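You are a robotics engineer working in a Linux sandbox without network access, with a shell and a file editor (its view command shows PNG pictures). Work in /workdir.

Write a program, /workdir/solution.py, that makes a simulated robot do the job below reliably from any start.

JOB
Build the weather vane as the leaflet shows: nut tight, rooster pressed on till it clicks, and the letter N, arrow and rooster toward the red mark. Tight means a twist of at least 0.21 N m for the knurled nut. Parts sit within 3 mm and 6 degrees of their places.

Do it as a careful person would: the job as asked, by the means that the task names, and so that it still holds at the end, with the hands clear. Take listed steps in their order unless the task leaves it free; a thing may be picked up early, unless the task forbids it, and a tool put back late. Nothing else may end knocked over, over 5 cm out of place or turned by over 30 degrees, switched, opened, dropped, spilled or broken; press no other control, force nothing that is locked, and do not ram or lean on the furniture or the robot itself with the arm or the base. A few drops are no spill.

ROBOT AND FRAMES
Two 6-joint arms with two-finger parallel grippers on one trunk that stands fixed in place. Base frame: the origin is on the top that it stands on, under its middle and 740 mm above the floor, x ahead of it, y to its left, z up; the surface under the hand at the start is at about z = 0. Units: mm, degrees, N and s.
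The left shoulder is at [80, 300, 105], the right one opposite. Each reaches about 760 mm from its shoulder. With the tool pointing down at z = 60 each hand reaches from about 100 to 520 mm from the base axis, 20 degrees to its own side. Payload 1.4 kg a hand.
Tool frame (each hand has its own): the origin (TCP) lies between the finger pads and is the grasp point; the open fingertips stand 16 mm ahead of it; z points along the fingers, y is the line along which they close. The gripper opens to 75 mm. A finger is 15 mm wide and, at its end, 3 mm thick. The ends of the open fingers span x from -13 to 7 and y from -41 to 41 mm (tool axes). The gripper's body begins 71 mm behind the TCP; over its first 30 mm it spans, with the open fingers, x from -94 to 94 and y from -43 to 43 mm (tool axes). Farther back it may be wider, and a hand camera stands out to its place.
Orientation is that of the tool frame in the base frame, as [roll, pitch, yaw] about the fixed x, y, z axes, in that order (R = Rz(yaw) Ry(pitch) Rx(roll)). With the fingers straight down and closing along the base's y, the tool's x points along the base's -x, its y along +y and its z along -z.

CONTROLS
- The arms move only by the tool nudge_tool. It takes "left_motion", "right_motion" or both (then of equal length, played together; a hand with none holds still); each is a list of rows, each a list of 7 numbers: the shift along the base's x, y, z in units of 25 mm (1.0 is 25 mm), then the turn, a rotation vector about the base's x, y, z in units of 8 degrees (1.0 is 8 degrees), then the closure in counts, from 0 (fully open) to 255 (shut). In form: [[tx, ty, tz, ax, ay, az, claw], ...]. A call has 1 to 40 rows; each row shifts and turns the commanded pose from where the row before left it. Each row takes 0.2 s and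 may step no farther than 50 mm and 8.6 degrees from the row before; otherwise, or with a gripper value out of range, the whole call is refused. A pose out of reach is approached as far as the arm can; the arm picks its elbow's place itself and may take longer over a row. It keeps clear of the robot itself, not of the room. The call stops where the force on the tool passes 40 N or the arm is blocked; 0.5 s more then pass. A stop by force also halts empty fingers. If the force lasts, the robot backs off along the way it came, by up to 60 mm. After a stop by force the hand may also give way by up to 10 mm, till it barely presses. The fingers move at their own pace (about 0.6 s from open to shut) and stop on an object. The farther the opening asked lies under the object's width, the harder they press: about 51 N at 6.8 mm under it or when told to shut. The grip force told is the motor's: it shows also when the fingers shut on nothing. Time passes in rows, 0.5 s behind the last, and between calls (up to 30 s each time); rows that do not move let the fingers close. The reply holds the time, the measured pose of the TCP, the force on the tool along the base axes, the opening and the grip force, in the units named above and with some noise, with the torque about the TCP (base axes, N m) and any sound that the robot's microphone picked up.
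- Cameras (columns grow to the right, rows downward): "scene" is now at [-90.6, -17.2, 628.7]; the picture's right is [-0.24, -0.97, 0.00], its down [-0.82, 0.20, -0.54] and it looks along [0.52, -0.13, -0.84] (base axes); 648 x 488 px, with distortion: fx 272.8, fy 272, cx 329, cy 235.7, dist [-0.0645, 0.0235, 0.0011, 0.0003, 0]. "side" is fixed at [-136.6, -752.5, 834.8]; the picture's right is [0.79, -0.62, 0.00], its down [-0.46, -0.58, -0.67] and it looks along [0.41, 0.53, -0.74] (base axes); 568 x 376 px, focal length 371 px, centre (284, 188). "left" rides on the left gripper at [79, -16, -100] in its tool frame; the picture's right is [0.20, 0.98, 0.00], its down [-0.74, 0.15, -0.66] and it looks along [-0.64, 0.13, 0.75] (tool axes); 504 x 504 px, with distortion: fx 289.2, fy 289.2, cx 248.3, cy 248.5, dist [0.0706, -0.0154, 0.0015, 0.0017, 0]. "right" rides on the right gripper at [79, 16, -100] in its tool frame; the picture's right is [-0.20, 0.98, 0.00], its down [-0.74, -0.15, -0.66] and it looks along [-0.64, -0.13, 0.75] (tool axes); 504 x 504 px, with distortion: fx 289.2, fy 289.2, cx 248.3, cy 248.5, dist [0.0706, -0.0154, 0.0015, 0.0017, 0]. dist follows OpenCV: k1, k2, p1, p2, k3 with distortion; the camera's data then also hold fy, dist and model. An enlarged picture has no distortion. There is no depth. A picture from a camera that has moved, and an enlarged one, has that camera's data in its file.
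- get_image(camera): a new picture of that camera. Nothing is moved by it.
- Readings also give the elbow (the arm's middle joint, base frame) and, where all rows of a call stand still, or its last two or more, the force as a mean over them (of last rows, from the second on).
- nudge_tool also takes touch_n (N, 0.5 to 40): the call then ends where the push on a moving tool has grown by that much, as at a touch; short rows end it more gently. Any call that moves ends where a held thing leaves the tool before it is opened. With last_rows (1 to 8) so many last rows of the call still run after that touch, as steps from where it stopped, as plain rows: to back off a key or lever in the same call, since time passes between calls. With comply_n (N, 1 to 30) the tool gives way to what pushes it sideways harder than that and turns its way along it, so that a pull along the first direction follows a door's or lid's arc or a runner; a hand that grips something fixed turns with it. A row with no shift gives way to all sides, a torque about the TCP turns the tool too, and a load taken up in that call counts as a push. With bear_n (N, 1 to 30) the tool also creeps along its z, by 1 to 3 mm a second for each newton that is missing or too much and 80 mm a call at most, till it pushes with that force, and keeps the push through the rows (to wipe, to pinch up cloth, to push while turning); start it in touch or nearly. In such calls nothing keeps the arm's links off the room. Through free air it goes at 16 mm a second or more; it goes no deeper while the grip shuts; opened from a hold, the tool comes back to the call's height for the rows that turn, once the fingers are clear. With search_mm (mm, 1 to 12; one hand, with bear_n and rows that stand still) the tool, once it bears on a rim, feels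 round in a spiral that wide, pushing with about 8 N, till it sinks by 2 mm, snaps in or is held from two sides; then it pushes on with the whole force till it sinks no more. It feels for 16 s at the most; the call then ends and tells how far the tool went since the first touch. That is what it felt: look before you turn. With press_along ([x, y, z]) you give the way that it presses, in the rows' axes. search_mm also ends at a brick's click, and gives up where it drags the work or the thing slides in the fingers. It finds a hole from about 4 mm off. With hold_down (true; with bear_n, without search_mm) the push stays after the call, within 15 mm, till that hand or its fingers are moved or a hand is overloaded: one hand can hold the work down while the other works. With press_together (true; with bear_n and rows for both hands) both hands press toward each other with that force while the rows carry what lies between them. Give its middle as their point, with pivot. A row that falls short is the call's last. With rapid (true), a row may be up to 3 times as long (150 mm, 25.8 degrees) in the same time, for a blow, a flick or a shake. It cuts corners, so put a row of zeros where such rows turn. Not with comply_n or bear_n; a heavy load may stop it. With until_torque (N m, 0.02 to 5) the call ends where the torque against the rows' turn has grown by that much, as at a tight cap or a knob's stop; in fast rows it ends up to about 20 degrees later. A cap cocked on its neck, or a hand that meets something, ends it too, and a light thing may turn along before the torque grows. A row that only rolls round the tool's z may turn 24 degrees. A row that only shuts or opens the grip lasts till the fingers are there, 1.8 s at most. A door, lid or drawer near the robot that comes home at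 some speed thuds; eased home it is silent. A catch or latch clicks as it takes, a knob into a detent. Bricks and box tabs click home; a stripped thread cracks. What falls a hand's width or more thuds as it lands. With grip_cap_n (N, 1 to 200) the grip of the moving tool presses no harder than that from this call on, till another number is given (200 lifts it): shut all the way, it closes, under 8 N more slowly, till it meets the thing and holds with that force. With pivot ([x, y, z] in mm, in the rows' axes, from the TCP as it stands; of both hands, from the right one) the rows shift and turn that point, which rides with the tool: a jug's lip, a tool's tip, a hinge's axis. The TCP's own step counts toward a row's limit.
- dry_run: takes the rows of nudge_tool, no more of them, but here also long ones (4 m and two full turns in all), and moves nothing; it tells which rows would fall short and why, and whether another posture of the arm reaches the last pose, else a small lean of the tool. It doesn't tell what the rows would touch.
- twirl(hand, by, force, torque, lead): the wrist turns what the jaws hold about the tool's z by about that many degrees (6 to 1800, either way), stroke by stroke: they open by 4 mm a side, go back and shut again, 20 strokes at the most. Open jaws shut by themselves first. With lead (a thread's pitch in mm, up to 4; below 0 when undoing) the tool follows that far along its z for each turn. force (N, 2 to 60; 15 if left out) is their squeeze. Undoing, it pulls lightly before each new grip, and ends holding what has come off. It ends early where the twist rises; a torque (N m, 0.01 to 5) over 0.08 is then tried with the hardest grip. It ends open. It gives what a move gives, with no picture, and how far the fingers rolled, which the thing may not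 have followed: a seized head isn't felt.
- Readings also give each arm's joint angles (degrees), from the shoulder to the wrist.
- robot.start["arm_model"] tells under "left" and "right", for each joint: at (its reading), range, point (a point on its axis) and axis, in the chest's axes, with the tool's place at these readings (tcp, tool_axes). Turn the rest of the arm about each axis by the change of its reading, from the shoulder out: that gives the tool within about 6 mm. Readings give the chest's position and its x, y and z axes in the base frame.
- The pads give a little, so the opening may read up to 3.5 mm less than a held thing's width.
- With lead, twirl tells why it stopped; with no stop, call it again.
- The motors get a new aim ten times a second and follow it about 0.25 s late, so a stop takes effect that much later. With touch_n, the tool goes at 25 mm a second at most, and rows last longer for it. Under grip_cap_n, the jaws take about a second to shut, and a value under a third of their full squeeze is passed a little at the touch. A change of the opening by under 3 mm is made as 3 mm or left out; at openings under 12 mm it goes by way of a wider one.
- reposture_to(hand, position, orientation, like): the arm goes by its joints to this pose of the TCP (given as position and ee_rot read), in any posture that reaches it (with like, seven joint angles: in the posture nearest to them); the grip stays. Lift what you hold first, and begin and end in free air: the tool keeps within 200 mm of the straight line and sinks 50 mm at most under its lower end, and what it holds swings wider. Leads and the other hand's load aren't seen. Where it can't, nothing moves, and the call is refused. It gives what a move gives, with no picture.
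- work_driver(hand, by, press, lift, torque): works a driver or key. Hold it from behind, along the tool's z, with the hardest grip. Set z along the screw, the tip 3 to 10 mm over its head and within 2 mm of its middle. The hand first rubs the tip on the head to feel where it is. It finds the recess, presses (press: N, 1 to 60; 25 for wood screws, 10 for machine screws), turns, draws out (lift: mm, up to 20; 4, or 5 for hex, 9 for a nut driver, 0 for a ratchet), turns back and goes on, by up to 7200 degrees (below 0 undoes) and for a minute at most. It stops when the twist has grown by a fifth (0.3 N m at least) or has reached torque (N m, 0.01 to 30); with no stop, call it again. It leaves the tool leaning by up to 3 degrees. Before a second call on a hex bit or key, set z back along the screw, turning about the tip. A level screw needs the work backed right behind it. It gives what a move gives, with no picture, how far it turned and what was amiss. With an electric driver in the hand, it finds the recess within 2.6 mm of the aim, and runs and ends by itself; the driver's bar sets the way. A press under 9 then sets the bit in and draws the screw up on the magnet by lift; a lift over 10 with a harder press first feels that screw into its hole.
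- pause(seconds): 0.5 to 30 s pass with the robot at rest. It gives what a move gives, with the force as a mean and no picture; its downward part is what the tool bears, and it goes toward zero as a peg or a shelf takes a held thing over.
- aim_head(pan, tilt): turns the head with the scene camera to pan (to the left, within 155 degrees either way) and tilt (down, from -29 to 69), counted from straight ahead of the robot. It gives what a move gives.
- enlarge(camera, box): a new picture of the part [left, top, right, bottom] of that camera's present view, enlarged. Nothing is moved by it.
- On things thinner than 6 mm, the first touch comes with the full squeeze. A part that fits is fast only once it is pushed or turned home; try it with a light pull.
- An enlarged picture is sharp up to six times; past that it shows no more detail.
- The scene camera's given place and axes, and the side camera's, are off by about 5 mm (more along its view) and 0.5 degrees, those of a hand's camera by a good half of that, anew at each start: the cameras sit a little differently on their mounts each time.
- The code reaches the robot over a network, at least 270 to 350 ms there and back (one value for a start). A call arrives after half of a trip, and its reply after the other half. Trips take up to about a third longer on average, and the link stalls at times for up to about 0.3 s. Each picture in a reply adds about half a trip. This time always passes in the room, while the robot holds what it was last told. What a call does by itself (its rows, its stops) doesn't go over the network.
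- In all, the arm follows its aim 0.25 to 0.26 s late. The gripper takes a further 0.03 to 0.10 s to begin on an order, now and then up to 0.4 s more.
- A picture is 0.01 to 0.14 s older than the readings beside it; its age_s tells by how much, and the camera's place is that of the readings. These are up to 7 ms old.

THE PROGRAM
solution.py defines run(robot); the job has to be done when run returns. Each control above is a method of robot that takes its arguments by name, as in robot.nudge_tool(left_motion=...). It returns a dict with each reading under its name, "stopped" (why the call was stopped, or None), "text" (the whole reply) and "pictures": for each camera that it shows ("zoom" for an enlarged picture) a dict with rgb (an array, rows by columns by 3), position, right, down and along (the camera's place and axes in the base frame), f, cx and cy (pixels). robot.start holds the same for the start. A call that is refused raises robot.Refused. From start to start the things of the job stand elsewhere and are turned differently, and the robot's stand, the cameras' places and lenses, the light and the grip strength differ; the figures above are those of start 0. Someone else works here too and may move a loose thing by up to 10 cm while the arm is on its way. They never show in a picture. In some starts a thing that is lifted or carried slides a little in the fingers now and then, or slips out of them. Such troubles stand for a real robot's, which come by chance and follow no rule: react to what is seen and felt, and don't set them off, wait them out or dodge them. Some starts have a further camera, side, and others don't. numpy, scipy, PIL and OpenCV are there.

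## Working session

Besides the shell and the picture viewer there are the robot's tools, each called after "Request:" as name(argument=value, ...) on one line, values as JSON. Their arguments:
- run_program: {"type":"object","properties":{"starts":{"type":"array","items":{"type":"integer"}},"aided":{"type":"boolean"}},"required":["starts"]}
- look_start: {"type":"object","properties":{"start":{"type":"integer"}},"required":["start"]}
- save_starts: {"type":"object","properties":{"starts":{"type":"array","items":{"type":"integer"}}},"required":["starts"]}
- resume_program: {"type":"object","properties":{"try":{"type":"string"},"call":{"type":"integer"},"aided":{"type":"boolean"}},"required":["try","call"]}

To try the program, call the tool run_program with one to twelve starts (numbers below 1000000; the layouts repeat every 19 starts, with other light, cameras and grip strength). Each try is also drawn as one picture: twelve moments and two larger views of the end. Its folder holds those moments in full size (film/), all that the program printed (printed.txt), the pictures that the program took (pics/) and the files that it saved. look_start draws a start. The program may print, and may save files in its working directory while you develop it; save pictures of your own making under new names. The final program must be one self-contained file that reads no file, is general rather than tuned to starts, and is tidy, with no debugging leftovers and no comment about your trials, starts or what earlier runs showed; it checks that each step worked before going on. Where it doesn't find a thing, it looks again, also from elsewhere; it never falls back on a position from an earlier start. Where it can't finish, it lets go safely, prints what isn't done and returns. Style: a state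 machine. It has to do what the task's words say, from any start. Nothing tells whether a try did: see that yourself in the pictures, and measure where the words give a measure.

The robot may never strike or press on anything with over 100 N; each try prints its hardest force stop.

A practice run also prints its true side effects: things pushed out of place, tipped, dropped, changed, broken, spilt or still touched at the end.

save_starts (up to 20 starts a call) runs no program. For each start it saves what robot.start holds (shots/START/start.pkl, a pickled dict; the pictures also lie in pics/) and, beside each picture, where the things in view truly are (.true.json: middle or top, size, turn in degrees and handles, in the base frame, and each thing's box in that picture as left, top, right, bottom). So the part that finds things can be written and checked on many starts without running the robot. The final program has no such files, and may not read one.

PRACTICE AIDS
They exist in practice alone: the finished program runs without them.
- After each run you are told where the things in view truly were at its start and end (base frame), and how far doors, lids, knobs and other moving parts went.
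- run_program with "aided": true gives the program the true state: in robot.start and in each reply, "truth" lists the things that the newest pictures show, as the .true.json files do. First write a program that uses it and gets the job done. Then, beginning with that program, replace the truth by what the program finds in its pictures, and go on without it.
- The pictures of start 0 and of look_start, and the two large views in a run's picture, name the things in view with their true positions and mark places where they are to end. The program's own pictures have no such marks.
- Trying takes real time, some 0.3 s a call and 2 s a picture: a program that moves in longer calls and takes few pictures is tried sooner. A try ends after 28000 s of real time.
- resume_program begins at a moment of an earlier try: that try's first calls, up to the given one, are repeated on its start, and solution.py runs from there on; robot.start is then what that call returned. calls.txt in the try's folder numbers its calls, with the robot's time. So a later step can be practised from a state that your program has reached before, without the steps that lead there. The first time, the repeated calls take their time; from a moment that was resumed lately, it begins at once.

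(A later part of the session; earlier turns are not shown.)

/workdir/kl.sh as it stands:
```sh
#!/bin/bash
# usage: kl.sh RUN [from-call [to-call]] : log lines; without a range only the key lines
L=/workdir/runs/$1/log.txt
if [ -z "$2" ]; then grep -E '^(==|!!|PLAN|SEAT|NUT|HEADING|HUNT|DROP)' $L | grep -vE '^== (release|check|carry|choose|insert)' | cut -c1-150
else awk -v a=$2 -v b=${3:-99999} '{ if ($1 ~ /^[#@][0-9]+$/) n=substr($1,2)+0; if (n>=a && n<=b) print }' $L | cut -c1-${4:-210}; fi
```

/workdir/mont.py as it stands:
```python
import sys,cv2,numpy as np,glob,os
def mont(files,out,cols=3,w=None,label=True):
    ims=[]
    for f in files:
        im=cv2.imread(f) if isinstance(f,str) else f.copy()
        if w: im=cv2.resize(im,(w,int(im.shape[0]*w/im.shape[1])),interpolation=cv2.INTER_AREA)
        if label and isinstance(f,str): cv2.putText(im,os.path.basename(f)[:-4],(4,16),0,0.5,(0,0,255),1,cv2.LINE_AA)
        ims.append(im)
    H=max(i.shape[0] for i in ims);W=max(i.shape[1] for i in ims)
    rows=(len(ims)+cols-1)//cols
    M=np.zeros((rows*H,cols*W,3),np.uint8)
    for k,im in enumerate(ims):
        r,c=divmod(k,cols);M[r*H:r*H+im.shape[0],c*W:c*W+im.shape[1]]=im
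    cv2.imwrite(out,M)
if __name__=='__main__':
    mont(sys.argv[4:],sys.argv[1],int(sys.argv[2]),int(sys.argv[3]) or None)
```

Request:
run_program(starts=[124,125,126,127,128,129,130,131,132,133,136,154])

```text
start 124: the program ran to its end; ended at 1346 s after 687 calls; force stops 0; side effects: none; picture: runs/047_start124/film.png
truly, at the start (base frame, mm): vane mast middle [392.0, 77.0, 115.0], turned -86.0 degrees; spacer sleeve middle [239.0, -69.0, 13.0], turned 88.0 degrees; large copper ball middle [498.0, -200.0, 25.0], turned 162.0 degrees; compass cross middle [292.0, -429.0, 12.0], turned -57.0 degrees; north letter middle [294.0, 180.0, 41.0], turned -86.0 degrees; east letter middle [303.0, 60.0, 41.0], turned -86.0 degrees; south letter middle [289.0, 240.0, 41.0], turned -86.0 degrees; west letter middle [299.0, 120.0, 41.0], turned -86.0 degrees; small copper ball middle [540.0, -286.0, 16.0], turned -19.0 degrees; vane arrow middle [517.0, 5.0, 23.0], turned 65.0 degrees; knurled nut middle [386.0, -255.0, 7.0], turned 118.0 degrees; copper rooster middle [382.0, 216.0, 70.0], turned -86.0 degrees; letter holder middle [341.0, 154.0, 22.0], turned -86.0 degrees; arrow stand middle [500.0, 170.0, 16.0], turned -90.0 degrees; weather vane leaflet middle [718.0, -416.0, 133.0], turned -88.0 degrees; porch watering can middle [740.0, 300.0, 151.0], turned -85.0 degrees
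truly, at the end (base frame, mm): vane mast middle [390.0, -100.0, 128.0], turned -90.0 degrees; spacer sleeve middle [389.0, -100.0, 73.0], turned 77.0 degrees; large copper ball middle [390.0, -100.0, 111.0], turned 143.0 degrees; compass cross middle [390.0, -100.0, 148.0], turned -1.0 degrees; north letter middle [389.0, -185.0, 169.0], turned -91.0 degrees; east letter middle [305.0, -99.0, 169.0], turned -1.0 degrees; south letter middle [391.0, -16.0, 169.0], turned -91.0 degrees; west letter middle [474.0, -102.0, 169.0], turned -180.0 degrees; small copper ball middle [390.0, -100.0, 176.0], turned -5.0 degrees; vane arrow middle [390.0, -107.0, 229.0], turned -89.0 degrees; knurled nut middle [390.0, -100.0, 199.0], turned 83.0 degrees; copper rooster middle [390.0, -91.0, 296.0], turned -89.0 degrees; letter holder middle [341.0, 154.0, 22.0], turned -86.0 degrees
base -89.7 calls 687 real 2913

start 125: the program ran to its end; ended at 1552 s after 813 calls; force stops 0; side effects: none; picture: runs/047_start125/film.png
truly, at the start (base frame, mm): vane mast middle [297.0, 73.0, 115.0], turned -105.0 degrees; spacer sleeve middle [271.0, -612.0, 13.0], turned -115.0 degrees; large copper ball middle [171.0, -98.0, 25.0], turned 140.0 degrees; compass cross middle [426.0, -312.0, 12.0], turned -7.0 degrees; north letter middle [239.0, 203.0, 41.0], turned -105.0 degrees; east letter middle [208.0, 87.0, 41.0], turned -105.0 degrees; south letter middle [255.0, 261.0, 41.0], turned -105.0 degrees; west letter middle [223.0, 145.0, 41.0], turned -105.0 degrees; small copper ball middle [86.0, -610.0, 16.0], turned 69.0 degrees; vane arrow middle [518.0, -20.0, 23.0], turned -72.0 degrees; knurled nut middle [141.0, -405.0, 7.0], turned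 32.0 degrees; copper rooster middle [334.0, 207.0, 70.0], turned -105.0 degrees; letter holder middle [275.0, 162.0, 22.0], turned -105.0 degrees; weather vane leaflet middle [663.0, -424.0, 133.0], turned -89.0 degrees; arrow stand middle [465.0, 25.0, 16.0], turned -68.0 degrees; porch watering can middle [690.0, 250.0, 151.0], turned -85.0 degrees
truly, at the end (base frame, mm): vane mast middle [340.0, -150.0, 128.0], turned -180.0 degrees; spacer sleeve middle [340.0, -150.0, 73.0], turned -4.0 degrees; large copper ball middle [340.0, -150.0, 111.0], turned 164.0 degrees; compass cross middle [340.0, -150.0, 148.0], turned 0.0 degrees; north letter middle [340.0, -235.0, 169.0], turned -90.0 degrees; east letter middle [255.0, -150.0, 169.0], turned 0.0 degrees; south letter middle [340.0, -65.0, 169.0], turned -90.0 degrees; west letter middle [425.0, -150.0, 169.0], turned -180.0 degrees; small copper ball middle [340.0, -150.0, 176.0], turned -172.0 degrees; vane arrow middle [341.0, -156.0, 229.0], turned -89.0 degrees; knurled nut middle [340.0, -150.0, 199.0], turned -18.0 degrees; copper rooster middle [340.0, -141.0, 296.0], turned -89.0 degrees; letter holder middle [275.0, 163.0, 22.0], turned -105.0 degrees
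base -90.5 calls 813 real 3112

start 126: the program ran to its end; ended at 1620 s after 728 calls; force stops 1, the hardest at 40 N; side effects: none; picture: runs/047_start126/film.png
truly, at the start (base frame, mm): vane mast middle [376.0, 272.0, 115.0], turned -71.0 degrees; spacer sleeve middle [167.0, 19.0, 13.0], turned -162.0 degrees; large copper ball middle [257.0, -216.0, 25.0], turned -55.0 degrees; compass cross middle [469.0, -113.0, 12.0], turned -16.0 degrees; north letter middle [255.0, 346.0, 41.0], turned -71.0 degrees; east letter middle [294.0, 233.0, 41.0], turned -71.0 degrees; south letter middle [235.0, 403.0, 41.0], turned -71.0 degrees; west letter middle [275.0, 289.0, 41.0], turned -71.0 degrees; small copper ball middle [228.0, -450.0, 16.0], turned 43.0 degrees; vane arrow middle [273.0, 109.0, 24.0], turned -171.0 degrees; knurled nut middle [376.0, -351.0, 7.0], turned 106.0 degrees; copper rooster middle [331.0, 403.0, 70.0], turned -71.0 degrees; letter holder middle [307.0, 333.0, 22.0], turned -71.0 degrees; arrow stand middle [500.0, 320.0, 16.0], turned -90.0 degrees; weather vane leaflet middle [698.0, -220.0, 133.0], turned -90.0 degrees; porch watering can middle [740.0, 450.0, 151.0], turned -85.0 degrees
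truly, at the end (base frame, mm): vane mast middle [390.0, 50.0, 128.0], turned -88.0 degrees; spacer sleeve middle [390.0, 50.0, 73.0], turned 168.0 degrees; large copper ball middle [390.0, 50.0, 111.0], turned 50.0 degrees; compass cross middle [390.0, 50.0, 148.0], turned 0.0 degrees; north letter middle [390.0, -35.0, 169.0], turned -90.0 degrees; east letter middle [305.0, 50.0, 169.0], turned 0.0 degrees; south letter middle [390.0, 135.0, 169.0], turned -90.0 degrees; west letter middle [475.0, 50.0, 169.0], turned 0.0 degrees; small copper ball middle [390.0, 50.0, 176.0], turned 146.0 degrees; vane arrow middle [391.0, 44.0, 229.0], turned -89.0 degrees; knurled nut middle [390.0, 50.0, 199.0], turned 149.0 degrees; copper rooster middle [390.0, 59.0, 296.0], turned -89.0 degrees; letter holder middle [308.0, 333.0, 22.0], turned -71.0 degrees; arrow stand middle [500.0, 320.0, 16.0], turned -90.0 degrees
pick: the large ball is not where it was
insert: the right arm does not reach
release: the left arm stopped: stopped in row 1 (left hand): the force on the tool passed its limit at 40 N (the readings are from after the stop); the commanded pose is now the measured one
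base -89.0 calls 728 real 3323

start 127: the program ran to its end; ended at 1766 s after 812 calls; force stops 0; side effects: none; picture: runs/047_start127/film.png
truly, at the start (base frame, mm): vane mast middle [388.0, 126.0, 115.0], turned -81.0 degrees; spacer sleeve middle [307.0, -465.0, 13.0], turned -149.0 degrees; large copper ball middle [433.0, -286.0, 25.0], turned -65.0 degrees; compass cross middle [183.0, -98.0, 12.0], turned -19.0 degrees; north letter middle [282.0, 220.0, 41.0], turned -81.0 degrees; east letter middle [301.0, 102.0, 41.0], turned -81.0 degrees; south letter middle [272.0, 279.0, 41.0], turned -81.0 degrees; west letter middle [291.0, 161.0, 41.0], turned -81.0 degrees; small copper ball middle [251.0, -287.0, 16.0], turned 75.0 degrees; vane arrow middle [506.0, -12.0, 23.0], turned 103.0 degrees; knurled nut middle [399.0, -424.0, 7.0], turned -104.0 degrees; copper rooster middle [366.0, 263.0, 70.0], turned -81.0 degrees; letter holder middle [331.0, 198.0, 22.0], turned -81.0 degrees; arrow stand middle [500.0, 170.0, 16.0], turned -90.0 degrees; weather vane leaflet middle [669.0, -374.0, 133.0], turned -85.0 degrees; porch watering can middle [740.0, 300.0, 151.0], turned -85.0 degrees
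truly, at the end (base frame, mm): spacer sleeve middle [390.0, -99.0, 73.0], turned -72.0 degrees; large copper ball middle [391.0, -100.0, 111.0], turned -18.0 degrees; compass cross middle [390.0, -100.0, 148.0], turned 0.0 degrees; north letter middle [390.0, -185.0, 169.0], turned -90.0 degrees; east letter middle [305.0, -100.0, 169.0], turned 0.0 degrees; south letter middle [390.0, -15.0, 169.0], turned -90.0 degrees; west letter middle [475.0, -101.0, 169.0], turned 180.0 degrees; small copper ball middle [389.0, -100.0, 176.0], turned 137.0 degrees; vane arrow middle [390.0, -106.0, 229.0], turned -89.0 degrees; knurled nut middle [390.0, -100.0, 199.0], turned -72.0 degrees; copper rooster middle [390.0, -90.0, 296.0], turned -89.0 degrees; letter holder middle [332.0, 193.0, 22.0], turned -80.0 degrees
pick: the S slipped out of the fingers
pick: the fingers missed the S
pick: the S is not where it was
pick: the nut is not where it was
base -88.5 calls 812 real 3601

start 128: the program ran to its end; ended at 1353 s after 671 calls; force stops 0; side effects: none; picture: runs/047_start128/film.png
truly, at the start (base frame, mm): vane mast middle [351.0, 228.0, 115.0], turned -98.0 degrees; spacer sleeve middle [192.0, -322.0, 13.0], turned 118.0 degrees; large copper ball middle [246.0, -30.0, 25.0], turned 71.0 degrees; compass cross middle [475.0, -335.0, 12.0], turned -13.0 degrees; north letter middle [276.0, 349.0, 41.0], turned -98.0 degrees; east letter middle [260.0, 230.0, 41.0], turned -98.0 degrees; south letter middle [284.0, 408.0, 41.0], turned -98.0 degrees; west letter middle [268.0, 289.0, 41.0], turned -98.0 degrees; small copper ball middle [93.0, -85.0, 16.0], turned -118.0 degrees; vane arrow middle [517.0, 82.0, 26.0], turned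 -148.0 degrees; knurled nut middle [320.0, -363.0, 7.0], turned 169.0 degrees; copper rooster middle [369.0, 366.0, 70.0], turned -98.0 degrees; letter holder middle [317.0, 313.0, 22.0], turned -98.0 degrees; arrow stand middle [523.0, 218.0, 16.0], turned -110.0 degrees; weather vane leaflet middle [705.0, -299.0, 133.0], turned -88.0 degrees; porch watering can middle [740.0, 400.0, 151.0], turned -85.0 degrees
truly, at the end (base frame, mm): vane mast middle [390.0, 0.0, 128.0], turned -180.0 degrees; spacer sleeve middle [390.0, 1.0, 73.0], turned 168.0 degrees; large copper ball middle [389.0, 0.0, 111.0], turned 76.0 degrees; compass cross middle [390.0, 0.0, 148.0], turned 0.0 degrees; north letter middle [390.0, -85.0, 169.0], turned -89.0 degrees; east letter middle [305.0, -1.0, 169.0], turned 0.0 degrees; south letter middle [390.0, 85.0, 169.0], turned -90.0 degrees; west letter middle [475.0, 0.0, 169.0], turned 180.0 degrees; small copper ball middle [390.0, 0.0, 176.0], turned 139.0 degrees; vane arrow middle [390.0, -7.0, 229.0], turned -89.0 degrees; knurled nut middle [390.0, 0.0, 199.0], turned -150.0 degrees; copper rooster middle [390.0, 9.0, 296.0], turned -89.0 degrees; letter holder middle [317.0, 313.0, 22.0], turned -97.0 degrees
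base -89.5 calls 671 real 2905

start 129: the program ran to its end; ended at 1852 s after 702 calls; force stops 1, the hardest at 42 N; side effects: none; picture: runs/047_start129/film.png
truly, at the start (base frame, mm): vane mast middle [397.0, 248.0, 115.0], turned -72.0 degrees; spacer sleeve middle [343.0, 101.0, 13.0], turned -144.0 degrees; large copper ball middle [242.0, -236.0, 25.0], turned 110.0 degrees; compass cross middle [428.0, -298.0, 12.0], turned 137.0 degrees; north letter middle [277.0, 325.0, 41.0], turned -72.0 degrees; east letter middle [314.0, 211.0, 41.0], turned -72.0 degrees; south letter middle [259.0, 382.0, 41.0], turned -72.0 degrees; west letter middle [296.0, 268.0, 41.0], turned -72.0 degrees; small copper ball middle [268.0, -25.0, 16.0], turned -177.0 degrees; vane arrow middle [567.0, 174.0, 23.0], turned -66.0 degrees; knurled nut middle [133.0, -211.0, 7.0], turned -100.0 degrees; copper rooster middle [354.0, 381.0, 70.0], turned -72.0 degrees; letter holder middle [329.0, 310.0, 22.0], turned -72.0 degrees; arrow stand middle [519.0, 223.0, 16.0], turned -85.0 degrees; weather vane leaflet middle [699.0, -235.0, 133.0], turned -91.0 degrees; porch watering can middle [740.0, 400.0, 151.0], turned -85.0 degrees
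truly, at the end (base frame, mm): vane mast middle [390.0, 0.0, 128.0], turned -91.0 degrees; spacer sleeve middle [390.0, 1.0, 74.0], turned -157.0 degrees; large copper ball middle [389.0, 0.0, 111.0], turned 132.0 degrees; compass cross middle [390.0, 0.0, 148.0], turned 178.0 degrees; north letter middle [387.0, -85.0, 169.0], turned -92.0 degrees; east letter middle [305.0, 3.0, 169.0], turned -1.0 degrees; south letter middle [392.0, 85.0, 170.0], turned -92.0 degrees; west letter middle [475.0, -2.0, 169.0], turned -4.0 degrees; small copper ball middle [390.0, 0.0, 176.0], turned -171.0 degrees; vane arrow middle [567.0, 174.0, 23.0], turned -66.0 degrees; knurled nut middle [198.0, -147.0, 7.0], turned -101.0 degrees; copper rooster middle [354.0, 381.0, 70.0], turned -72.0 degrees; letter holder middle [330.0, 310.0, 22.0], turned -72.0 degrees; arrow stand middle [519.0, 223.0, 16.0], turned -85.0 degrees; porch watering can middle [740.0, 400.0, 151.0], turned -85.0 degrees
pick: the right arm stopped: stopped in row 3 (right hand): the force on the tool passed its limit at 42 N (the readings are from after the stop); the commanded pose is now the measured one
pick: the nut is not where it was
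Traceback (most recent call last):
  File "/workdir/dev/harness.py", line 70, in g
    try: nxt=f(self)
             ~^^^^^^
  File "/workdir/src/s70_job.py", line 92, in find
    hunt(rig, self.part, self.spot, cameras)
    ~~~~^^^^^^^^^^^^^^^^^^^^^^^^^^^^^^^^^^^^
  File "/workdir/src/s59_hunt.py", line 169, in hunt
    raise Trouble(f"the {part.name} is nowhere to be seen")
lib.Trouble: the nut is nowhere to be seen

During handling of the above exception, another exception occurred:

Traceback (most recent call last):
  File "/workdir/dev/harness.py", line 129, in devrun
    try: job.run(getattr(job,name))
         ~~~~~~~^^^^^^^^^^^^^^^^^^^
  File "/workdir/src/s70_job.py", line 21, in run
    state = state()
  File "/workdir/dev/harness.py", line 75, in g
    if 'nowhere' in repr(e) or self.tries>12: raise RuntimeError('abort: '+repr(e))
                                              ^^^^^^^^^^^^^^^^^^^^^^^^^^^^^^^^^^^^^
RuntimeError: abort: Trouble('the nut is nowhere to be seen')

base -90.5 calls 702 real 3233

start 130: the program ran to its end; ended at 1522 s after 780 calls; force stops 0; side effects: none; picture: runs/047_start130/film.png
truly, at the start (base frame, mm): vane mast middle [349.0, 200.0, 115.0], turned -93.0 degrees; spacer sleeve middle [305.0, -415.0, 13.0], turned -43.0 degrees; large copper ball middle [120.0, -147.0, 25.0], turned 143.0 degrees; compass cross middle [420.0, -196.0, 12.0], turned 99.0 degrees; north letter middle [265.0, 315.0, 41.0], turned -93.0 degrees; east letter middle [258.0, 195.0, 41.0], turned -93.0 degrees; south letter middle [269.0, 375.0, 41.0], turned -93.0 degrees; west letter middle [262.0, 255.0, 41.0], turned -93.0 degrees; small copper ball middle [260.0, -157.0, 16.0], turned 95.0 degrees;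 vane arrow middle [567.0, 275.0, 23.0], turned 101.0 degrees; knurled nut middle [423.0, -382.0, 7.0], turned 37.0 degrees; copper rooster middle [357.0, 339.0, 70.0], turned -93.0 degrees; letter holder middle [308.0, 282.0, 22.0], turned -93.0 degrees; arrow stand middle [543.0, 198.0, 16.0], turned -97.0 degrees; weather vane leaflet middle [679.0, -288.0, 133.0], turned -90.0 degrees; porch watering can middle [740.0, 400.0, 151.0], turned -85.0 degrees
truly, at the end (base frame, mm): vane mast middle [390.0, 0.0, 128.0], turned -179.0 degrees; spacer sleeve middle [390.0, 0.0, 73.0], turned 14.0 degrees; large copper ball middle [390.0, 1.0, 111.0], turned -164.0 degrees; compass cross middle [390.0, 0.0, 148.0], turned 89.0 degrees; north letter middle [389.0, -85.0, 169.0], turned -90.0 degrees; east letter middle [305.0, 1.0, 169.0], turned -1.0 degrees; south letter middle [391.0, 85.0, 169.0], turned -91.0 degrees; west letter middle [475.0, -1.0, 169.0], turned 179.0 degrees; small copper ball middle [390.0, 0.0, 176.0], turned 119.0 degrees; vane arrow middle [390.0, -7.0, 229.0], turned -89.0 degrees; knurled nut middle [390.0, 0.0, 199.0], turned 80.0 degrees; copper rooster middle [390.0, 9.0, 296.0], turned -89.0 degrees; letter holder middle [309.0, 283.0, 22.0], turned -93.0 degrees
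insert: the W is not to be seen
insert: the W is not to be seen
base -89.9 calls 780 real 3151

start 131: the program ran to its end; ended at 1335 s after 652 calls; force stops 0; side effects: none; picture: runs/047_start131/film.png
truly, at the start (base frame, mm): vane mast middle [336.0, 105.0, 115.0], turned -100.0 degrees; spacer sleeve middle [533.0, -64.0, 13.0], turned 166.0 degrees; large copper ball middle [199.0, -526.0, 25.0], turned 113.0 degrees; compass cross middle [447.0, -284.0, 12.0], turned 86.0 degrees; north letter middle [267.0, 229.0, 41.0], turned -100.0 degrees; east letter middle [245.0, 111.0, 41.0], turned -100.0 degrees; south letter middle [278.0, 288.0, 41.0], turned -100.0 degrees; west letter middle [256.0, 170.0, 41.0], turned -100.0 degrees; small copper ball middle [361.0, -468.0, 16.0], turned -70.0 degrees; vane arrow middle [532.0, 167.0, 24.0], turned -92.0 degrees; knurled nut middle [430.0, -422.0, 7.0], turned 24.0 degrees; copper rooster middle [361.0, 242.0, 70.0], turned -100.0 degrees; letter holder middle [306.0, 192.0, 22.0], turned -100.0 degrees; arrow stand middle [498.0, 96.0, 16.0], turned -70.0 degrees; weather vane leaflet middle [697.0, -420.0, 133.0], turned -95.0 degrees; porch watering can middle [740.0, 300.0, 151.0], turned -85.0 degrees
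truly, at the end (base frame, mm): vane mast middle [390.0, -100.0, 128.0], turned 180.0 degrees; spacer sleeve middle [390.0, -99.0, 73.0], turned 117.0 degrees; large copper ball middle [391.0, -100.0, 111.0], turned -144.0 degrees; compass cross middle [390.0, -100.0, 148.0], turned 90.0 degrees; north letter middle [390.0, -185.0, 169.0], turned -91.0 degrees; east letter middle [306.0, -99.0, 169.0], turned 0.0 degrees; south letter middle [391.0, -15.0, 169.0], turned -90.0 degrees; west letter middle [475.0, -100.0, 169.0], turned 179.0 degrees; small copper ball middle [390.0, -100.0, 176.0], turned -6.0 degrees; vane arrow middle [391.0, -106.0, 229.0], turned -90.0 degrees; knurled nut middle [390.0, -100.0, 199.0], turned 51.0 degrees; copper rooster middle [391.0, -91.0, 296.0], turned -90.0 degrees; letter holder middle [306.0, 192.0, 22.0], turned -100.0 degrees
base -90.5 calls 652 real 2825

start 132: the program ran to its end; ended at 1489 s after 750 calls; force stops 0; side effects: none; picture: runs/047_start132/film.png
truly, at the start (base frame, mm): vane mast middle [273.0, 5.0, 115.0], turned -117.0 degrees; spacer sleeve middle [529.0, -118.0, 13.0], turned -41.0 degrees; large copper ball middle [282.0, -243.0, 25.0], turned 118.0 degrees; compass cross middle [457.0, -420.0, 12.0], turned 110.0 degrees; north letter middle [242.0, 144.0, 41.0], turned -117.0 degrees; east letter middle [188.0, 37.0, 41.0], turned -117.0 degrees; south letter middle [269.0, 197.0, 41.0], turned -117.0 degrees; west letter middle [215.0, 91.0, 41.0], turned -117.0 degrees; small copper ball middle [137.0, -525.0, 16.0], turned -39.0 degrees; vane arrow middle [588.0, 49.0, 23.0], turned -96.0 degrees; knurled nut middle [98.0, -460.0, 7.0], turned 101.0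 degrees; copper rooster middle [336.0, 129.0, 70.0], turned -117.0 degrees; letter holder middle [269.0, 97.0, 22.0], turned -117.0 degrees; arrow stand middle [500.0, 70.0, 16.0], turned -90.0 degrees; weather vane leaflet middle [707.0, -441.0, 133.0], turned -92.0 degrees; porch watering can middle [740.0, 200.0, 151.0], turned -85.0 degrees
truly, at the end (base frame, mm): vane mast middle [390.0, -200.0, 128.0], turned -180.0 degrees; spacer sleeve middle [390.0, -199.0, 73.0], turned -11.0 degrees; large copper ball middle [390.0, -199.0, 111.0], turned 84.0 degrees; compass cross middle [390.0, -200.0, 148.0], turned 90.0 degrees; north letter middle [390.0, -285.0, 169.0], turned -90.0 degrees; east letter middle [305.0, -200.0, 169.0], turned 0.0 degrees; south letter middle [390.0, -115.0, 169.0], turned -90.0 degrees; west letter middle [475.0, -200.0, 169.0], turned 180.0 degrees; small copper ball middle [390.0, -200.0, 176.0], turned 73.0 degrees; vane arrow middle [390.0, -207.0, 229.0], turned -90.0 degrees; knurled nut middle [390.0, -200.0, 199.0], turned -140.0 degrees; copper rooster middle [390.0, -191.0, 296.0], turned -90.0 degrees
base -89.9 calls 750 real 3088

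start 133: the program ran to its end; ended at 1521 s after 721 calls; force stops 0; side effects: none; picture: runs/047_start133/film.png
truly, at the start (base frame, mm): vane mast middle [314.0, 95.0, 115.0], turned -99.0 degrees; spacer sleeve middle [161.0, 5.0, 13.0], turned 146.0 degrees; large copper ball middle [164.0, -115.0, 25.0], turned 89.0 degrees; compass cross middle [379.0, -433.0, 12.0], turned -101.0 degrees; north letter middle [242.0, 217.0, 41.0], turned -99.0 degrees; east letter middle [224.0, 99.0, 41.0], turned -99.0 degrees; south letter middle [251.0, 276.0, 41.0], turned -99.0 degrees; west letter middle [233.0, 158.0, 41.0], turned -99.0 degrees; small copper ball middle [157.0, -261.0, 16.0], turned 141.0 degrees; vane arrow middle [534.0, 23.0, 23.0], turned 82.0 degrees; knurled nut middle [52.0, -500.0, 7.0], turned 145.0 degrees; copper rooster middle [335.0, 232.0, 70.0], turned -99.0 degrees; arrow stand middle [450.0, 170.0, 16.0], turned -90.0 degrees; letter holder middle [282.0, 181.0, 22.0], turned -99.0 degrees; weather vane leaflet middle [632.0, -455.0, 133.0], turned -96.0 degrees; porch watering can middle [690.0, 300.0, 151.0], turned -85.0 degrees
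truly, at the end (base frame, mm): vane mast middle [340.0, -100.0, 128.0], turned -180.0 degrees; spacer sleeve middle [340.0, -101.0, 73.0], turned 143.0 degrees; large copper ball middle [340.0, -100.0, 111.0], turned 106.0 degrees; compass cross middle [340.0, -100.0, 148.0], turned -90.0 degrees; north letter middle [340.0, -185.0, 169.0], turned -90.0 degrees; east letter middle [256.0, -100.0, 169.0], turned 0.0 degrees; south letter middle [341.0, -15.0, 169.0], turned -90.0 degrees; west letter middle [425.0, -100.0, 169.0], turned 180.0 degrees; small copper ball middle [341.0, -100.0, 176.0], turned 160.0 degrees; vane arrow middle [340.0, -107.0, 229.0], turned -89.0 degrees; knurled nut middle [340.0, -100.0, 199.0], turned -61.0 degrees; copper rooster middle [340.0, -91.0, 296.0], turned -89.0 degrees; letter holder middle [282.0, 181.0, 22.0], turned -99.0 degrees; weather vane leaflet middle [632.0, -455.0, 133.0], turned -96.0 degrees
pick: the small ball is not where it was
base -89.7 calls 721 real 3282

start 136: the program ran to its end; ended at 1350 s after 655 calls; force stops 0; side effects: none; picture: runs/047_start136/film.png
truly, at the start (base frame, mm): vane mast middle [279.0, 31.0, 115.0], turned -41.0 degrees; spacer sleeve middle [210.0, -169.0, 13.0], turned -178.0 degrees; large copper ball middle [688.0, -493.0, 25.0], turned -100.0 degrees; compass cross middle [571.0, -286.0, 12.0], turned 120.0 degrees; north letter middle [137.0, 35.0, 41.0], turned -41.0 degrees; east letter middle [228.0, -43.0, 41.0], turned -41.0 degrees; south letter middle [92.0, 74.0, 41.0], turned -41.0 degrees; west letter middle [182.0, -4.0, 41.0], turned -41.0 degrees; small copper ball middle [304.0, -348.0, 16.0], turned -85.0 degrees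; vane arrow middle [457.0, 29.0, 23.0], turned -145.0 degrees; knurled nut middle [393.0, -574.0, 7.0], turned 8.0 degrees; copper rooster middle [174.0, 122.0, 70.0], turned -41.0 degrees; porch watering can middle [382.0, 382.0, 151.0], turned -40.0 degrees; arrow stand middle [304.0, 120.0, 16.0], turned -45.0 degrees; letter holder middle [189.0, 49.0, 22.0], turned -41.0 degrees; weather vane leaflet middle [828.0, -169.0, 133.0], turned -38.0 degrees
truly, at the end (base frame, mm): vane mast middle [417.0, -148.0, 128.0], turned -44.0 degrees; spacer sleeve middle [417.0, -149.0, 73.0], turned -148.0 degrees; large copper ball middle [417.0, -149.0, 111.0], turned -56.0 degrees; compass cross middle [417.0, -149.0, 148.0], turned 135.0 degrees; north letter middle [476.0, -209.0, 169.0], turned -45.0 degrees; east letter middle [356.0, -208.0, 169.0], turned 45.0 degrees; south letter middle [357.0, -88.0, 169.0], turned -45.0 degrees; west letter middle [477.0, -89.0, 169.0], turned -135.0 degrees; small copper ball middle [417.0, -149.0, 176.0], turned -21.0 degrees; vane arrow middle [422.0, -153.0, 229.0], turned -44.0 degrees; knurled nut middle [417.0, -148.0, 199.0], turned 57.0 degrees; copper rooster middle [411.0, -142.0, 296.0], turned -44.0 degrees; porch watering can middle [382.0, 382.0, 151.0], turned -40.0 degrees; arrow stand middle [304.0, 120.0, 16.0], turned -45.0 degrees; letter holder middle [192.0, 53.0, 22.0], turned -41.0 degrees
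carry: the small ball slipped out of the fingers
base -46.0 calls 655 real 2844

start 154: the program ran to its end; ended at 1498 s after 711 calls; force stops 0; side effects: none; picture: runs/047_start154/film.png
truly, at the start (base frame, mm): vane mast middle [355.0, 221.0, 115.0], turned -100.0 degrees; spacer sleeve middle [550.0, 65.0, 13.0], turned -175.0 degrees; large copper ball middle [116.0, -426.0, 25.0], turned 173.0 degrees; compass cross middle [353.0, -260.0, 12.0], turned -10.0 degrees; north letter middle [285.0, 345.0, 41.0], turned -100.0 degrees; east letter middle [264.0, 226.0, 41.0], turned -100.0 degrees; south letter middle [295.0, 404.0, 41.0], turned -100.0 degrees; west letter middle [275.0, 285.0, 41.0], turned -100.0 degrees; small copper ball middle [537.0, -60.0, 16.0], turned 86.0 degrees; vane arrow middle [548.0, 236.0, 24.0], turned -122.0 degrees; knurled nut middle [455.0, -481.0, 7.0], turned 153.0 degrees; copper rooster middle [378.0, 358.0, 70.0], turned -100.0 degrees; letter holder middle [324.0, 307.0, 22.0], turned -100.0 degrees; arrow stand middle [527.0, 189.0, 16.0], turned -105.0 degrees; weather vane leaflet middle [667.0, -368.0, 133.0], turned -92.0 degrees; porch watering can middle [740.0, 400.0, 151.0], turned -85.0 degrees
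truly, at the end (base frame, mm): vane mast middle [390.0, 0.0, 128.0], turned -180.0 degrees; spacer sleeve middle [390.0, 1.0, 73.0], turned 168.0 degrees; large copper ball middle [389.0, 0.0, 111.0], turned -145.0 degrees; compass cross middle [390.0, 0.0, 148.0], turned -1.0 degrees; north letter middle [389.0, -85.0, 169.0], turned -91.0 degrees; east letter middle [305.0, 1.0, 169.0], turned -1.0 degrees; south letter middle [391.0, 85.0, 169.0], turned -91.0 degrees; west letter middle [475.0, -2.0, 169.0], turned 179.0 degrees; small copper ball middle [389.0, 0.0, 176.0], turned 93.0 degrees; vane arrow middle [390.0, -7.0, 229.0], turned -90.0 degrees; knurled nut middle [390.0, 0.0, 199.0], turned -152.0 degrees; copper rooster middle [390.0, 9.0, 296.0], turned -90.0 degrees; letter holder middle [324.0, 308.0, 22.0], turned -100.0 degrees
pick: the rooster is not where it was
base -90.7 calls 711 real 3049
```

```bash
cd /workdir; ./kl.sh 047_start129 | tail -60
```

```text
HUNT site call 524 2 [ 197. -148. 0.] 0.13 [ 174. -172. 18.] up [ 0.26 0.87 -0.41] yaw 18
HUNT sure False [ 0. 0. -2000.] up [0. 0. 1.] low -2000.0
HUNT site call 530 2 [ 192. -145. 0.] 0.12 [ 155. -177. 13.] up [0.14 0.51 0.85] yaw 136
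HUNT sure False [ 0. 0. -2000.] up [0. 0. 1.] low -2000.0
HUNT site call 534 2 [ 192. -143. 0.] 0.11 [ 154. -176. 13.] up [ 0.53 -0.25 0.81] yaw -107
HUNT sure False [ 0. 0. -2000.] up [0. 0. 1.] low -2000.0
HUNT sure False [ 0. 0. -2000.] up [0. 0. 1.] low -2000.0
HUNT site call 545 2 [ -59. -540. 0.] 0.36 [ -87. -541. 45.] up [ 0.7 -0.71 0.02] yaw -78
HUNT sure False [ 0. 0. -2000.] up [0. 0. 1.] low -2000.0
HUNT site call 553 2 [ -42. -305. 0.] 0.26 [ -73. -310. 38.] up [-0.73 0.6 -0.32] yaw -161
HUNT sure False [ 0. 0. -2000.] up [0. 0. 1.] low -2000.0
HUNT sure False [ 0. 0. -2000.] up [0. 0. 1.] low -2000.0
HUNT site call 561 2 [ 429. -707. 0.] 0.48 [ 421. -691. 8.] up [-0.41 -0.13 0.9 ] yaw -110
HUNT sure False [ 0. 0. -2000.] up [0. 0. 1.] low -2000.0
HUNT site call 566 2 [ 170. -711. 0.] 0.45 [ 199. -690. 24.] up [ 0.45 0.18 -0.87] yaw 114
HUNT sure False [ 0. 0. -2000.] up [0. 0. 1.] low -2000.0
HUNT site call 577 2 [ 198. -154. 0.] 0.21 [ 203. -123. 30.] up [ 0.9 -0.34 0.27] yaw 99
HUNT sure False [ 0. 0. -2000.] up [0. 0. 1.] low -2000.0
HUNT site call 581 2 [ 199. -150. 0.] 0.10 [ 182. -186. 10.] up [-0.77 -0.41 0.49] yaw 67
HUNT sure False [ 0. 0. -2000.] up [0. 0. 1.] low -2000.0
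HUNT site call 589 2 [320. 240. 0.] 0.54 [293. 266. 28.] up [ 0.54 -0.79 0.27] yaw -82
HUNT site call 591 3 [320. 240. 0.] 0.39 [299. 268. 20.] up [-0.11 0.99 -0.01] yaw -74
HUNT sure False [ 0. 0. -2000.] up [0. 0. 1.] low -2000.0
HUNT site call 598 2 [ 353. -680. 0.] 0.51 [ 377. -689. 8.] up [0.3 0.29 0.91] yaw 43
HUNT site call 601 3 [ 353. -680. 0.] 0.51 [ 377. -695. 20.] up [-0.36 -0.2 -0.91] yaw -60
HUNT sure False [ 0. 0. -2000.] up [0. 0. 1.] low -2000.0
HUNT site call 605 2 [ 444. -680. 0.] 0.44 [ 476. -697. 19.] up [ 0.2 0.37 -0.91] yaw 154
HUNT sure False [ 0. 0. -2000.] up [0. 0. 1.] low -2000.0
HUNT site call 615 2 [ 456. -649. 0.] 0.49 [ 471. -665. 40.] up [ 0.07 1. -0.01] yaw -85
HUNT sure False [ 0. 0. -2000.] up [0. 0. 1.] low -2000.0
HUNT site call 619 2 [ 444. -644. 0.] 0.48 [ 435. -641. 47.] up [-0.37 0.93 0.01] yaw 90
HUNT sure False [ 0. 0. -2000.] up [0. 0. 1.] low -2000.0
HUNT site call 627 2 [ -86. -200. 0.] 0.71 [ -80. -165. 49.] up [-0.04 0.81 -0.59] yaw 1
HUNT site call 629 3 [ -86. -200. 0.] 0.41 [-117. -162. 47.] up [-0.79 0.15 -0.59] yaw 71
HUNT sure False [ 0. 0. -2000.] up [0. 0. 1.] low -2000.0
HUNT site call 634 2 [ -78. -201. 0.] 0.78 [ -83. -178. 44.] up [-0.6 0.53 0.6 ] yaw 145
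HUNT site call 636 3 [ -78. -201. 0.] 0.50 [-109. -175. 41.] up [0.78 0.19 0.59] yaw -113
HUNT sure False [ 0. 0. -2000.] up [0. 0. 1.] low -2000.0
HUNT site call 645 2 [ 196. -136. 0.] 0.08 [ 163. -165. 3.] up [-0.58 0.21 0.79] yaw 93
HUNT sure False [ 0. 0. -2000.] up [0. 0. 1.] low -2000.0
HUNT site call 650 2 [ 249. -672. 0.] 0.50 [ 253. -680. 11.] up [-0.23 0.33 0.92] yaw -33
HUNT site call 653 3 [ 249. -672. 0.] 0.49 [ 283. -675. 13.] up [ 0.08 -0.4 0.91] yaw 170
HUNT sure False [ 0. 0. -2000.] up [0. 0. 1.] low -2000.0
HUNT site call 660 2 [658. 268. 0.] 0.42 [656. 253. 7.] up [0.44 0.06 0.9 ] yaw 169
HUNT sure False [ 0. 0. -2000.] up [0. 0. 1.] low -2000.0
HUNT site call 664 2 [308. 292. 0.] 0.52 [282. 327. 24.] up [ 0.21 0.95 -0.24] yaw -75
HUNT site call 666 3 [308. 292. 0.] 0.43 [270. 321. 18.] up [0.89 0.37 0.25] yaw 140
HUNT sure False [ 0. 0. -2000.] up [0. 0. 1.] low -2000.0
HUNT site call 673 2 [588. 693. 0.] 0.35 [558. 662. 10.] up [-0.58 -0.09 0.81] yaw 79
HUNT sure False [ 0. 0. -2000.] up [0. 0. 1.] low -2000.0
HUNT site call 677 2 [594. 700. 0.] 0.20 [561. 668. 8.] up [-0.18 -0.58 0.79] yaw 12
HUNT sure False [ 0. 0. -2000.] up [0. 0. 1.] low -2000.0
HUNT site call 683 2 [408. 248. 0.] 0.27 [403. 225. 22.] up [0.03 0.99 0.11] yaw 109
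HUNT sure False [ 0. 0. -2000.] up [0. 0. 1.] low -2000.0
HUNT site call 695 2 [338. 692. 0.] 0.61 [367. 669. 18.] up [0.25 0.33 0.91] yaw -147
HUNT site call 698 3 [338. 692. 0.] 0.57 [367. 674. 16.] up [0.02 0.41 0.91] yaw -178
HUNT sure False [ 0. 0. -2000.] up [0. 0. 1.] low -2000.0
HUNT site call 702 2 [384. 725. 0.] 0.41 [415. 700. 18.] up [-0.4 -0.02 0.91] yaw 91
HUNT sure False [ 0. 0. -2000.] up [0. 0. 1.] low -2000.0
!! TROUBLE find nut call 702 Trouble('the nut is nowhere to be seen')
```

```bash
cd /workdir && ./kl.sh 047_start129 | grep -n -m1 -A22 "pick nut"; n=$(./kl.sh 047_start129 | grep -m1 "pick nut" | awk '{print $5}'); ./kl.sh 047_start129 $n $((n+28)) 260
```

```text
48:== pick nut call 439 t804 real1672
49-PLAN nut right tilt -14 w 30.7 cost 2.6 turn 345 skew 0 -> None rest [ 270. -150. 0.]
50-!! TROUBLE pick nut call 443 Trouble('the nut is not where it was')
51-== recover nut call 443 t817 real1690
52-== find nut call 445 t820 real1692
53-HUNT site call 452 2 [ 187. -143. 0.] 0.08 [ 157. -179. 22.] up [ 0.23 -0.72 -0.66] yaw 38
54-HUNT sure False [ 0. 0. -2000.] up [0. 0. 1.] low -2000.0
55-HUNT site call 459 2 [ -74. -264. 0.] 0.19 [-103. -232. 4.] up [ 0.02 -0.31 0.95] yaw -60
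56-HUNT sure False [ 0. 0. -2000.] up [0. 0. 1.] low -2000.0
57-HUNT site call 472 2 [ 195. -145. 0.] 0.07 [ 165. -181. 5.] up [0.57 0.19 0.8 ] yaw -151
58-HUNT sure False [ 0. 0. -2000.] up [0. 0. 1.] low -2000.0
59-HUNT site call 478 2 [ -94. -518. 0.] 0.82 [-113. -495. 42.] up [-0.24 0.97 -0.03] yaw -169
60-HUNT sure False [ 0. 0. -2000.] up [0. 0. 1.] low -2000.0
61-HUNT site call 485 2 [ 198. -149. 0.] 0.00 [ 174. -184. 19.] up [-0.77 -0.59 -0.25] yaw 41
62-HUNT sure False [ 0. 0. -2000.] up [0. 0. 1.] low -2000.0
63-HUNT sure False [ 0. 0. -2000.] up [0. 0. 1.] low -2000.0
64-HUNT site call 510 2 [ 443. -714. 0.] 0.48 [ 442. -704. 18.] up [-0.04 1. -0.03] yaw 90
65-HUNT sure False [ 0. 0. -2000.] up [0. 0. 1.] low -2000.0
66-HUNT site call 514 2 [327. 215. 0.] 0.33 [306. 240. 20.] up [-0. 1. 0.03] yaw 107
67-HUNT sure False [ 0. 0. -2000.] up [0. 0. 1.] low -2000.0
68-HUNT site call 520 2 [ 199. -149. 0.] 0.00 [ 174. -177. 12.] up [0.79 0. 0.61] yaw 52
69-HUNT sure False [ 0. 0. -2000.] up [0. 0. 1.] low -2000.0
70-HUNT site call 524 2 [ 197. -148. 0.] 0.13 [ 174. -172. 18.] up [ 0.26 0.87 -0.41] yaw 18
 @439 mast found 0.85 n27 off[ 0.3 -1.8 1.5 -1. -0.1 1. ] sd[0.6 1.1 1.3 0.7 1.7 0.7] cpu0.1
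 @439 cross found 0.86 n283 off[-0.6 0.3 -0.1 0.2 0.3 1.5] sd[0.6 0.9 1.3 0.5 0.7 0.5] cpu0.0
 @439 small ball found 0.94 n144 off[ 0.8 -0.6 0.3 0.3 0.4 0.1] sd[0.6 1. 1.4 1.3 3. 1.3] cpu0.0
SEAT small ball [-0.5 0.11 -0.44 -0.21 0.31 0.24] mast -0.1 cross -1.6
== choose small ball call 439 t804 real1672
== choose nut call 439 t804 real1672
== pick nut call 439 t804 real1672
#440 t810.0 l n14 d[-32.5 401.2 -38.9 1.6 1. 70.2] c0 -> p[245.9, 450.9, 286.4] F[1.5, 0.0, 1.5] M[0.01, -0.04, 0.0] gap74.8/0 stops so far: 1, the hardest at 42 N
PLAN nut right tilt -14 w 30.7 cost 2.6 turn 345 skew 0 -> None rest [ 270. -150. 0.]
#441 t812.5 r n3 d[ -7.4 -13.4 14.5 -0. 0. 0. ] c82 -> p[373.6, -27.0, 230.2] F[2.1, 1.6, 1.3] M[0.0, 0.0, -0.03] gap51.0/0 stops so far: 1, the hardest at 42 N
#442 t816.8 r n17 d[-219.1 -185.8 -147.9 -32.9 57.6 -47.7] c69 -> p[154.5, -212.0, 81.3] F[-0.7, 0.6, -0.2] M[0.06, -0.04, 0.01] gap54.8/0 stops so far: 1, the hardest at 42 N
 @443 nut found 0.10 n182 off[ 4. 7. 1.7 -0.7 0.6 -1.1] sd[3.6 3.4 2.4 0.4 1.8 3.5] cpu0.1
 @443 nut found 0.00 n180 off[ 1. -0.1 -1.1 -0.1 1.3 0.6] sd[5.4 4.9 3. 1.1 2.7 5. ] cpu0.0
!! TROUBLE pick nut call 443 Trouble('the nut is not where it was')
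== recover nut call 443 t817 real1690
#444 t818.5 r n1 d[-0.5 0.6 -1.1 0.5 0.2 0.3] c69 -> p[153.6, -212.8, 80.0] F[-1.4, -0.6, -0.1] M[-0.04, -0.01, -0.04] gap54.8/0 stops so far: 1, the hardest at 42 N
#445 t819.7 l n2 d[-0.1 -2.3 -4.1 0.3 0.1 0. ] c0 -> p[247.3, 449.0, 284.1] F[0.6, 1.6, 1.5] M[-0.01, 0.06, -0.01] gap74.8/0 stops so far: 1, the hardest at 42 N
== choose nut call 445 t820 real1692
== find nut call 445 t820 real1692
#447 t822.0 r n3 d[ 3.6 -0.3 13.5 -0. 0. 0. ] c69 -> p[157.3, -213.5, 93.4] F[0.2, 1.3, -1.1] M[0.02, -0.01, -0.02] gap54.8/0 stops so far: 1, the hardest at 42 N
#448 t825.4 r n13 d[ 90.4 -245.5 199.9 -18.2 -49.6 -43.6] c0 -> p[244.8, -458.6, 294.3] F[0.8, 0.6, -0.2] M[0.01, 0.01, 0.01] gap74.8/0 stops so far: 1, the hardest at 42 N
#449 t833.4 l n24 d[ -75.6 -548.2 -140.9 15.1 15.9 -115.2] c0 -> p[172.4, -94.8, 146.2] F[0.7, -0.6, 1.2] M[0.0, 0.0, -0.01] gap74.8/0 stops so far: 1, the hardest at 42 N
#451 t836.6 l n8 d[ 28.1 -1.6 -25.3 -9. -0.4 -34.9] c0 -> p[201.3, -97.2, 117.9] F[0.8, -2.7, 0.7] M[0.01, -0.02, 0.02] gap74.8/0 stops so far: 1, the hardest at 42 N
HUNT site call 452 2 [ 187. -143. 0.] 0.08 [ 157. -179. 22.] up [ 0.23 -0.72 -0.66] yaw 38
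HUNT sure False [ 0. 0. -2000.] up [0. 0. 1.] low -2000.0
#453 t847.1 l n5 d[-53.7 5.9 61.6 -2. 1.3 6.8] c0 -> p[145.8, -94.5, 179.8] F[-0.8, -0.8, 0.5] M[-0.03, -0.01, -0.02] gap74.8/0 stops so far: 1, the hardest at 42 N
#455 t854.3 l n24 d[100.8 547.3 110.6 -15.8 -7.9 142.2] c0 -> p[249.4, 455.1, 290.9] F[0.2, -0.4, -0.3] M[0.01, 0.0, 0.02] gap74.8/0 stops so far: 1, the hardest at 42 N
#456 t862.9 l n31 d[-150.1 -591.8 -123.6 5.6 23.3 -187.9] c0 -> p[97.5, -136.4, 171.3] F[-1.0, 0.1, 0.4] M[0.0, 0.03, 0.03] gap74.8/0 stops so far: 1, the hardest at 42 N
#458 t865.6 l n5 d[-26.2 20.4 -30.3 -3. 4.2 9.5] c0 -> p[71.9, -117.0, 136.8] F[2.2, -1.4, 0.5] M[0.02, -0.02, 0.0] gap74.8/0 stops so far: 1, the hardest at 42 N
HUNT site call 459 2 [ -74. -264. 0.] 0.19 [-103. -232. 4.] up [ 0.02 -0.31 0.95] yaw -60
HUNT sure False [ 0. 0. -2000.] up [0. 0. 1.] low -2000.0
#466 t891.1 l n30 d[174.3 570. 153.5 28.4 -37.4 175.6] c0 -> p[243.0, 453.3, 289.4] F[0.1, -0.7, -1.9] M[0.03, 0.01, 0.04] gap74.8/0 stops so far: 1, the hardest at 42 N
```

```bash
cd /workdir && ls runs/047_start129/ov | awk -F. '$1>=443 && $1<=490' | tr '\n' ' '; cd runs/047_start129/ov && python3 /workdir/mont.py /workdir/v/a.png 3 500 0443.jpg 0450.jpg 0452.jpg 0470.jpg 0472.jpg 0485.jpg; cd /workdir; grep -n "TROUBLE" runs/047_start129/log.txt | cut -c1-200
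```

```text
0443.jpg 0452.jpg 0459.jpg 0472.jpg 0478.jpg 0479.jpg 0485.jpg 123:!! TROUBLE pick sleeve call 86 Trouble('the right arm stopped: stopped in row 3 (right hand): the force on the tool passed its limit at 42 N (the readings are from after the stop); the commanded p
930:!! TROUBLE pick nut call 443 Trouble('the nut is not where it was')
1146:!! TROUBLE find nut call 702 Trouble('the nut is nowhere to be seen')[ WARN:0@0.032] global loadsave.cpp:275 findDecoder imread_('0450.jpg'): can't open/read file: check file path/integrity
Traceback (most recent call last):
  File "/workdir/mont.py", line 16, in <module>
    mont(sys.argv[4:],sys.argv[1],int(sys.argv[2]),int(sys.argv[3]) or None)
    ~~~~^^^^^^^^^^^^^^^^^^^^^^^^^^^^^^^^^^^^^^^^^^^^^^^^^^^^^^^^^^^^^^^^^^^^
  File "/workdir/mont.py", line 6, in mont
    if w: im=cv2.resize(im,(w,int(im.shape[0]*w/im.shape[1])),interpolation=cv2.INTER_AREA)
                                  ^^^^^^^^
AttributeError: 'NoneType' object has no attribute 'shape'
```

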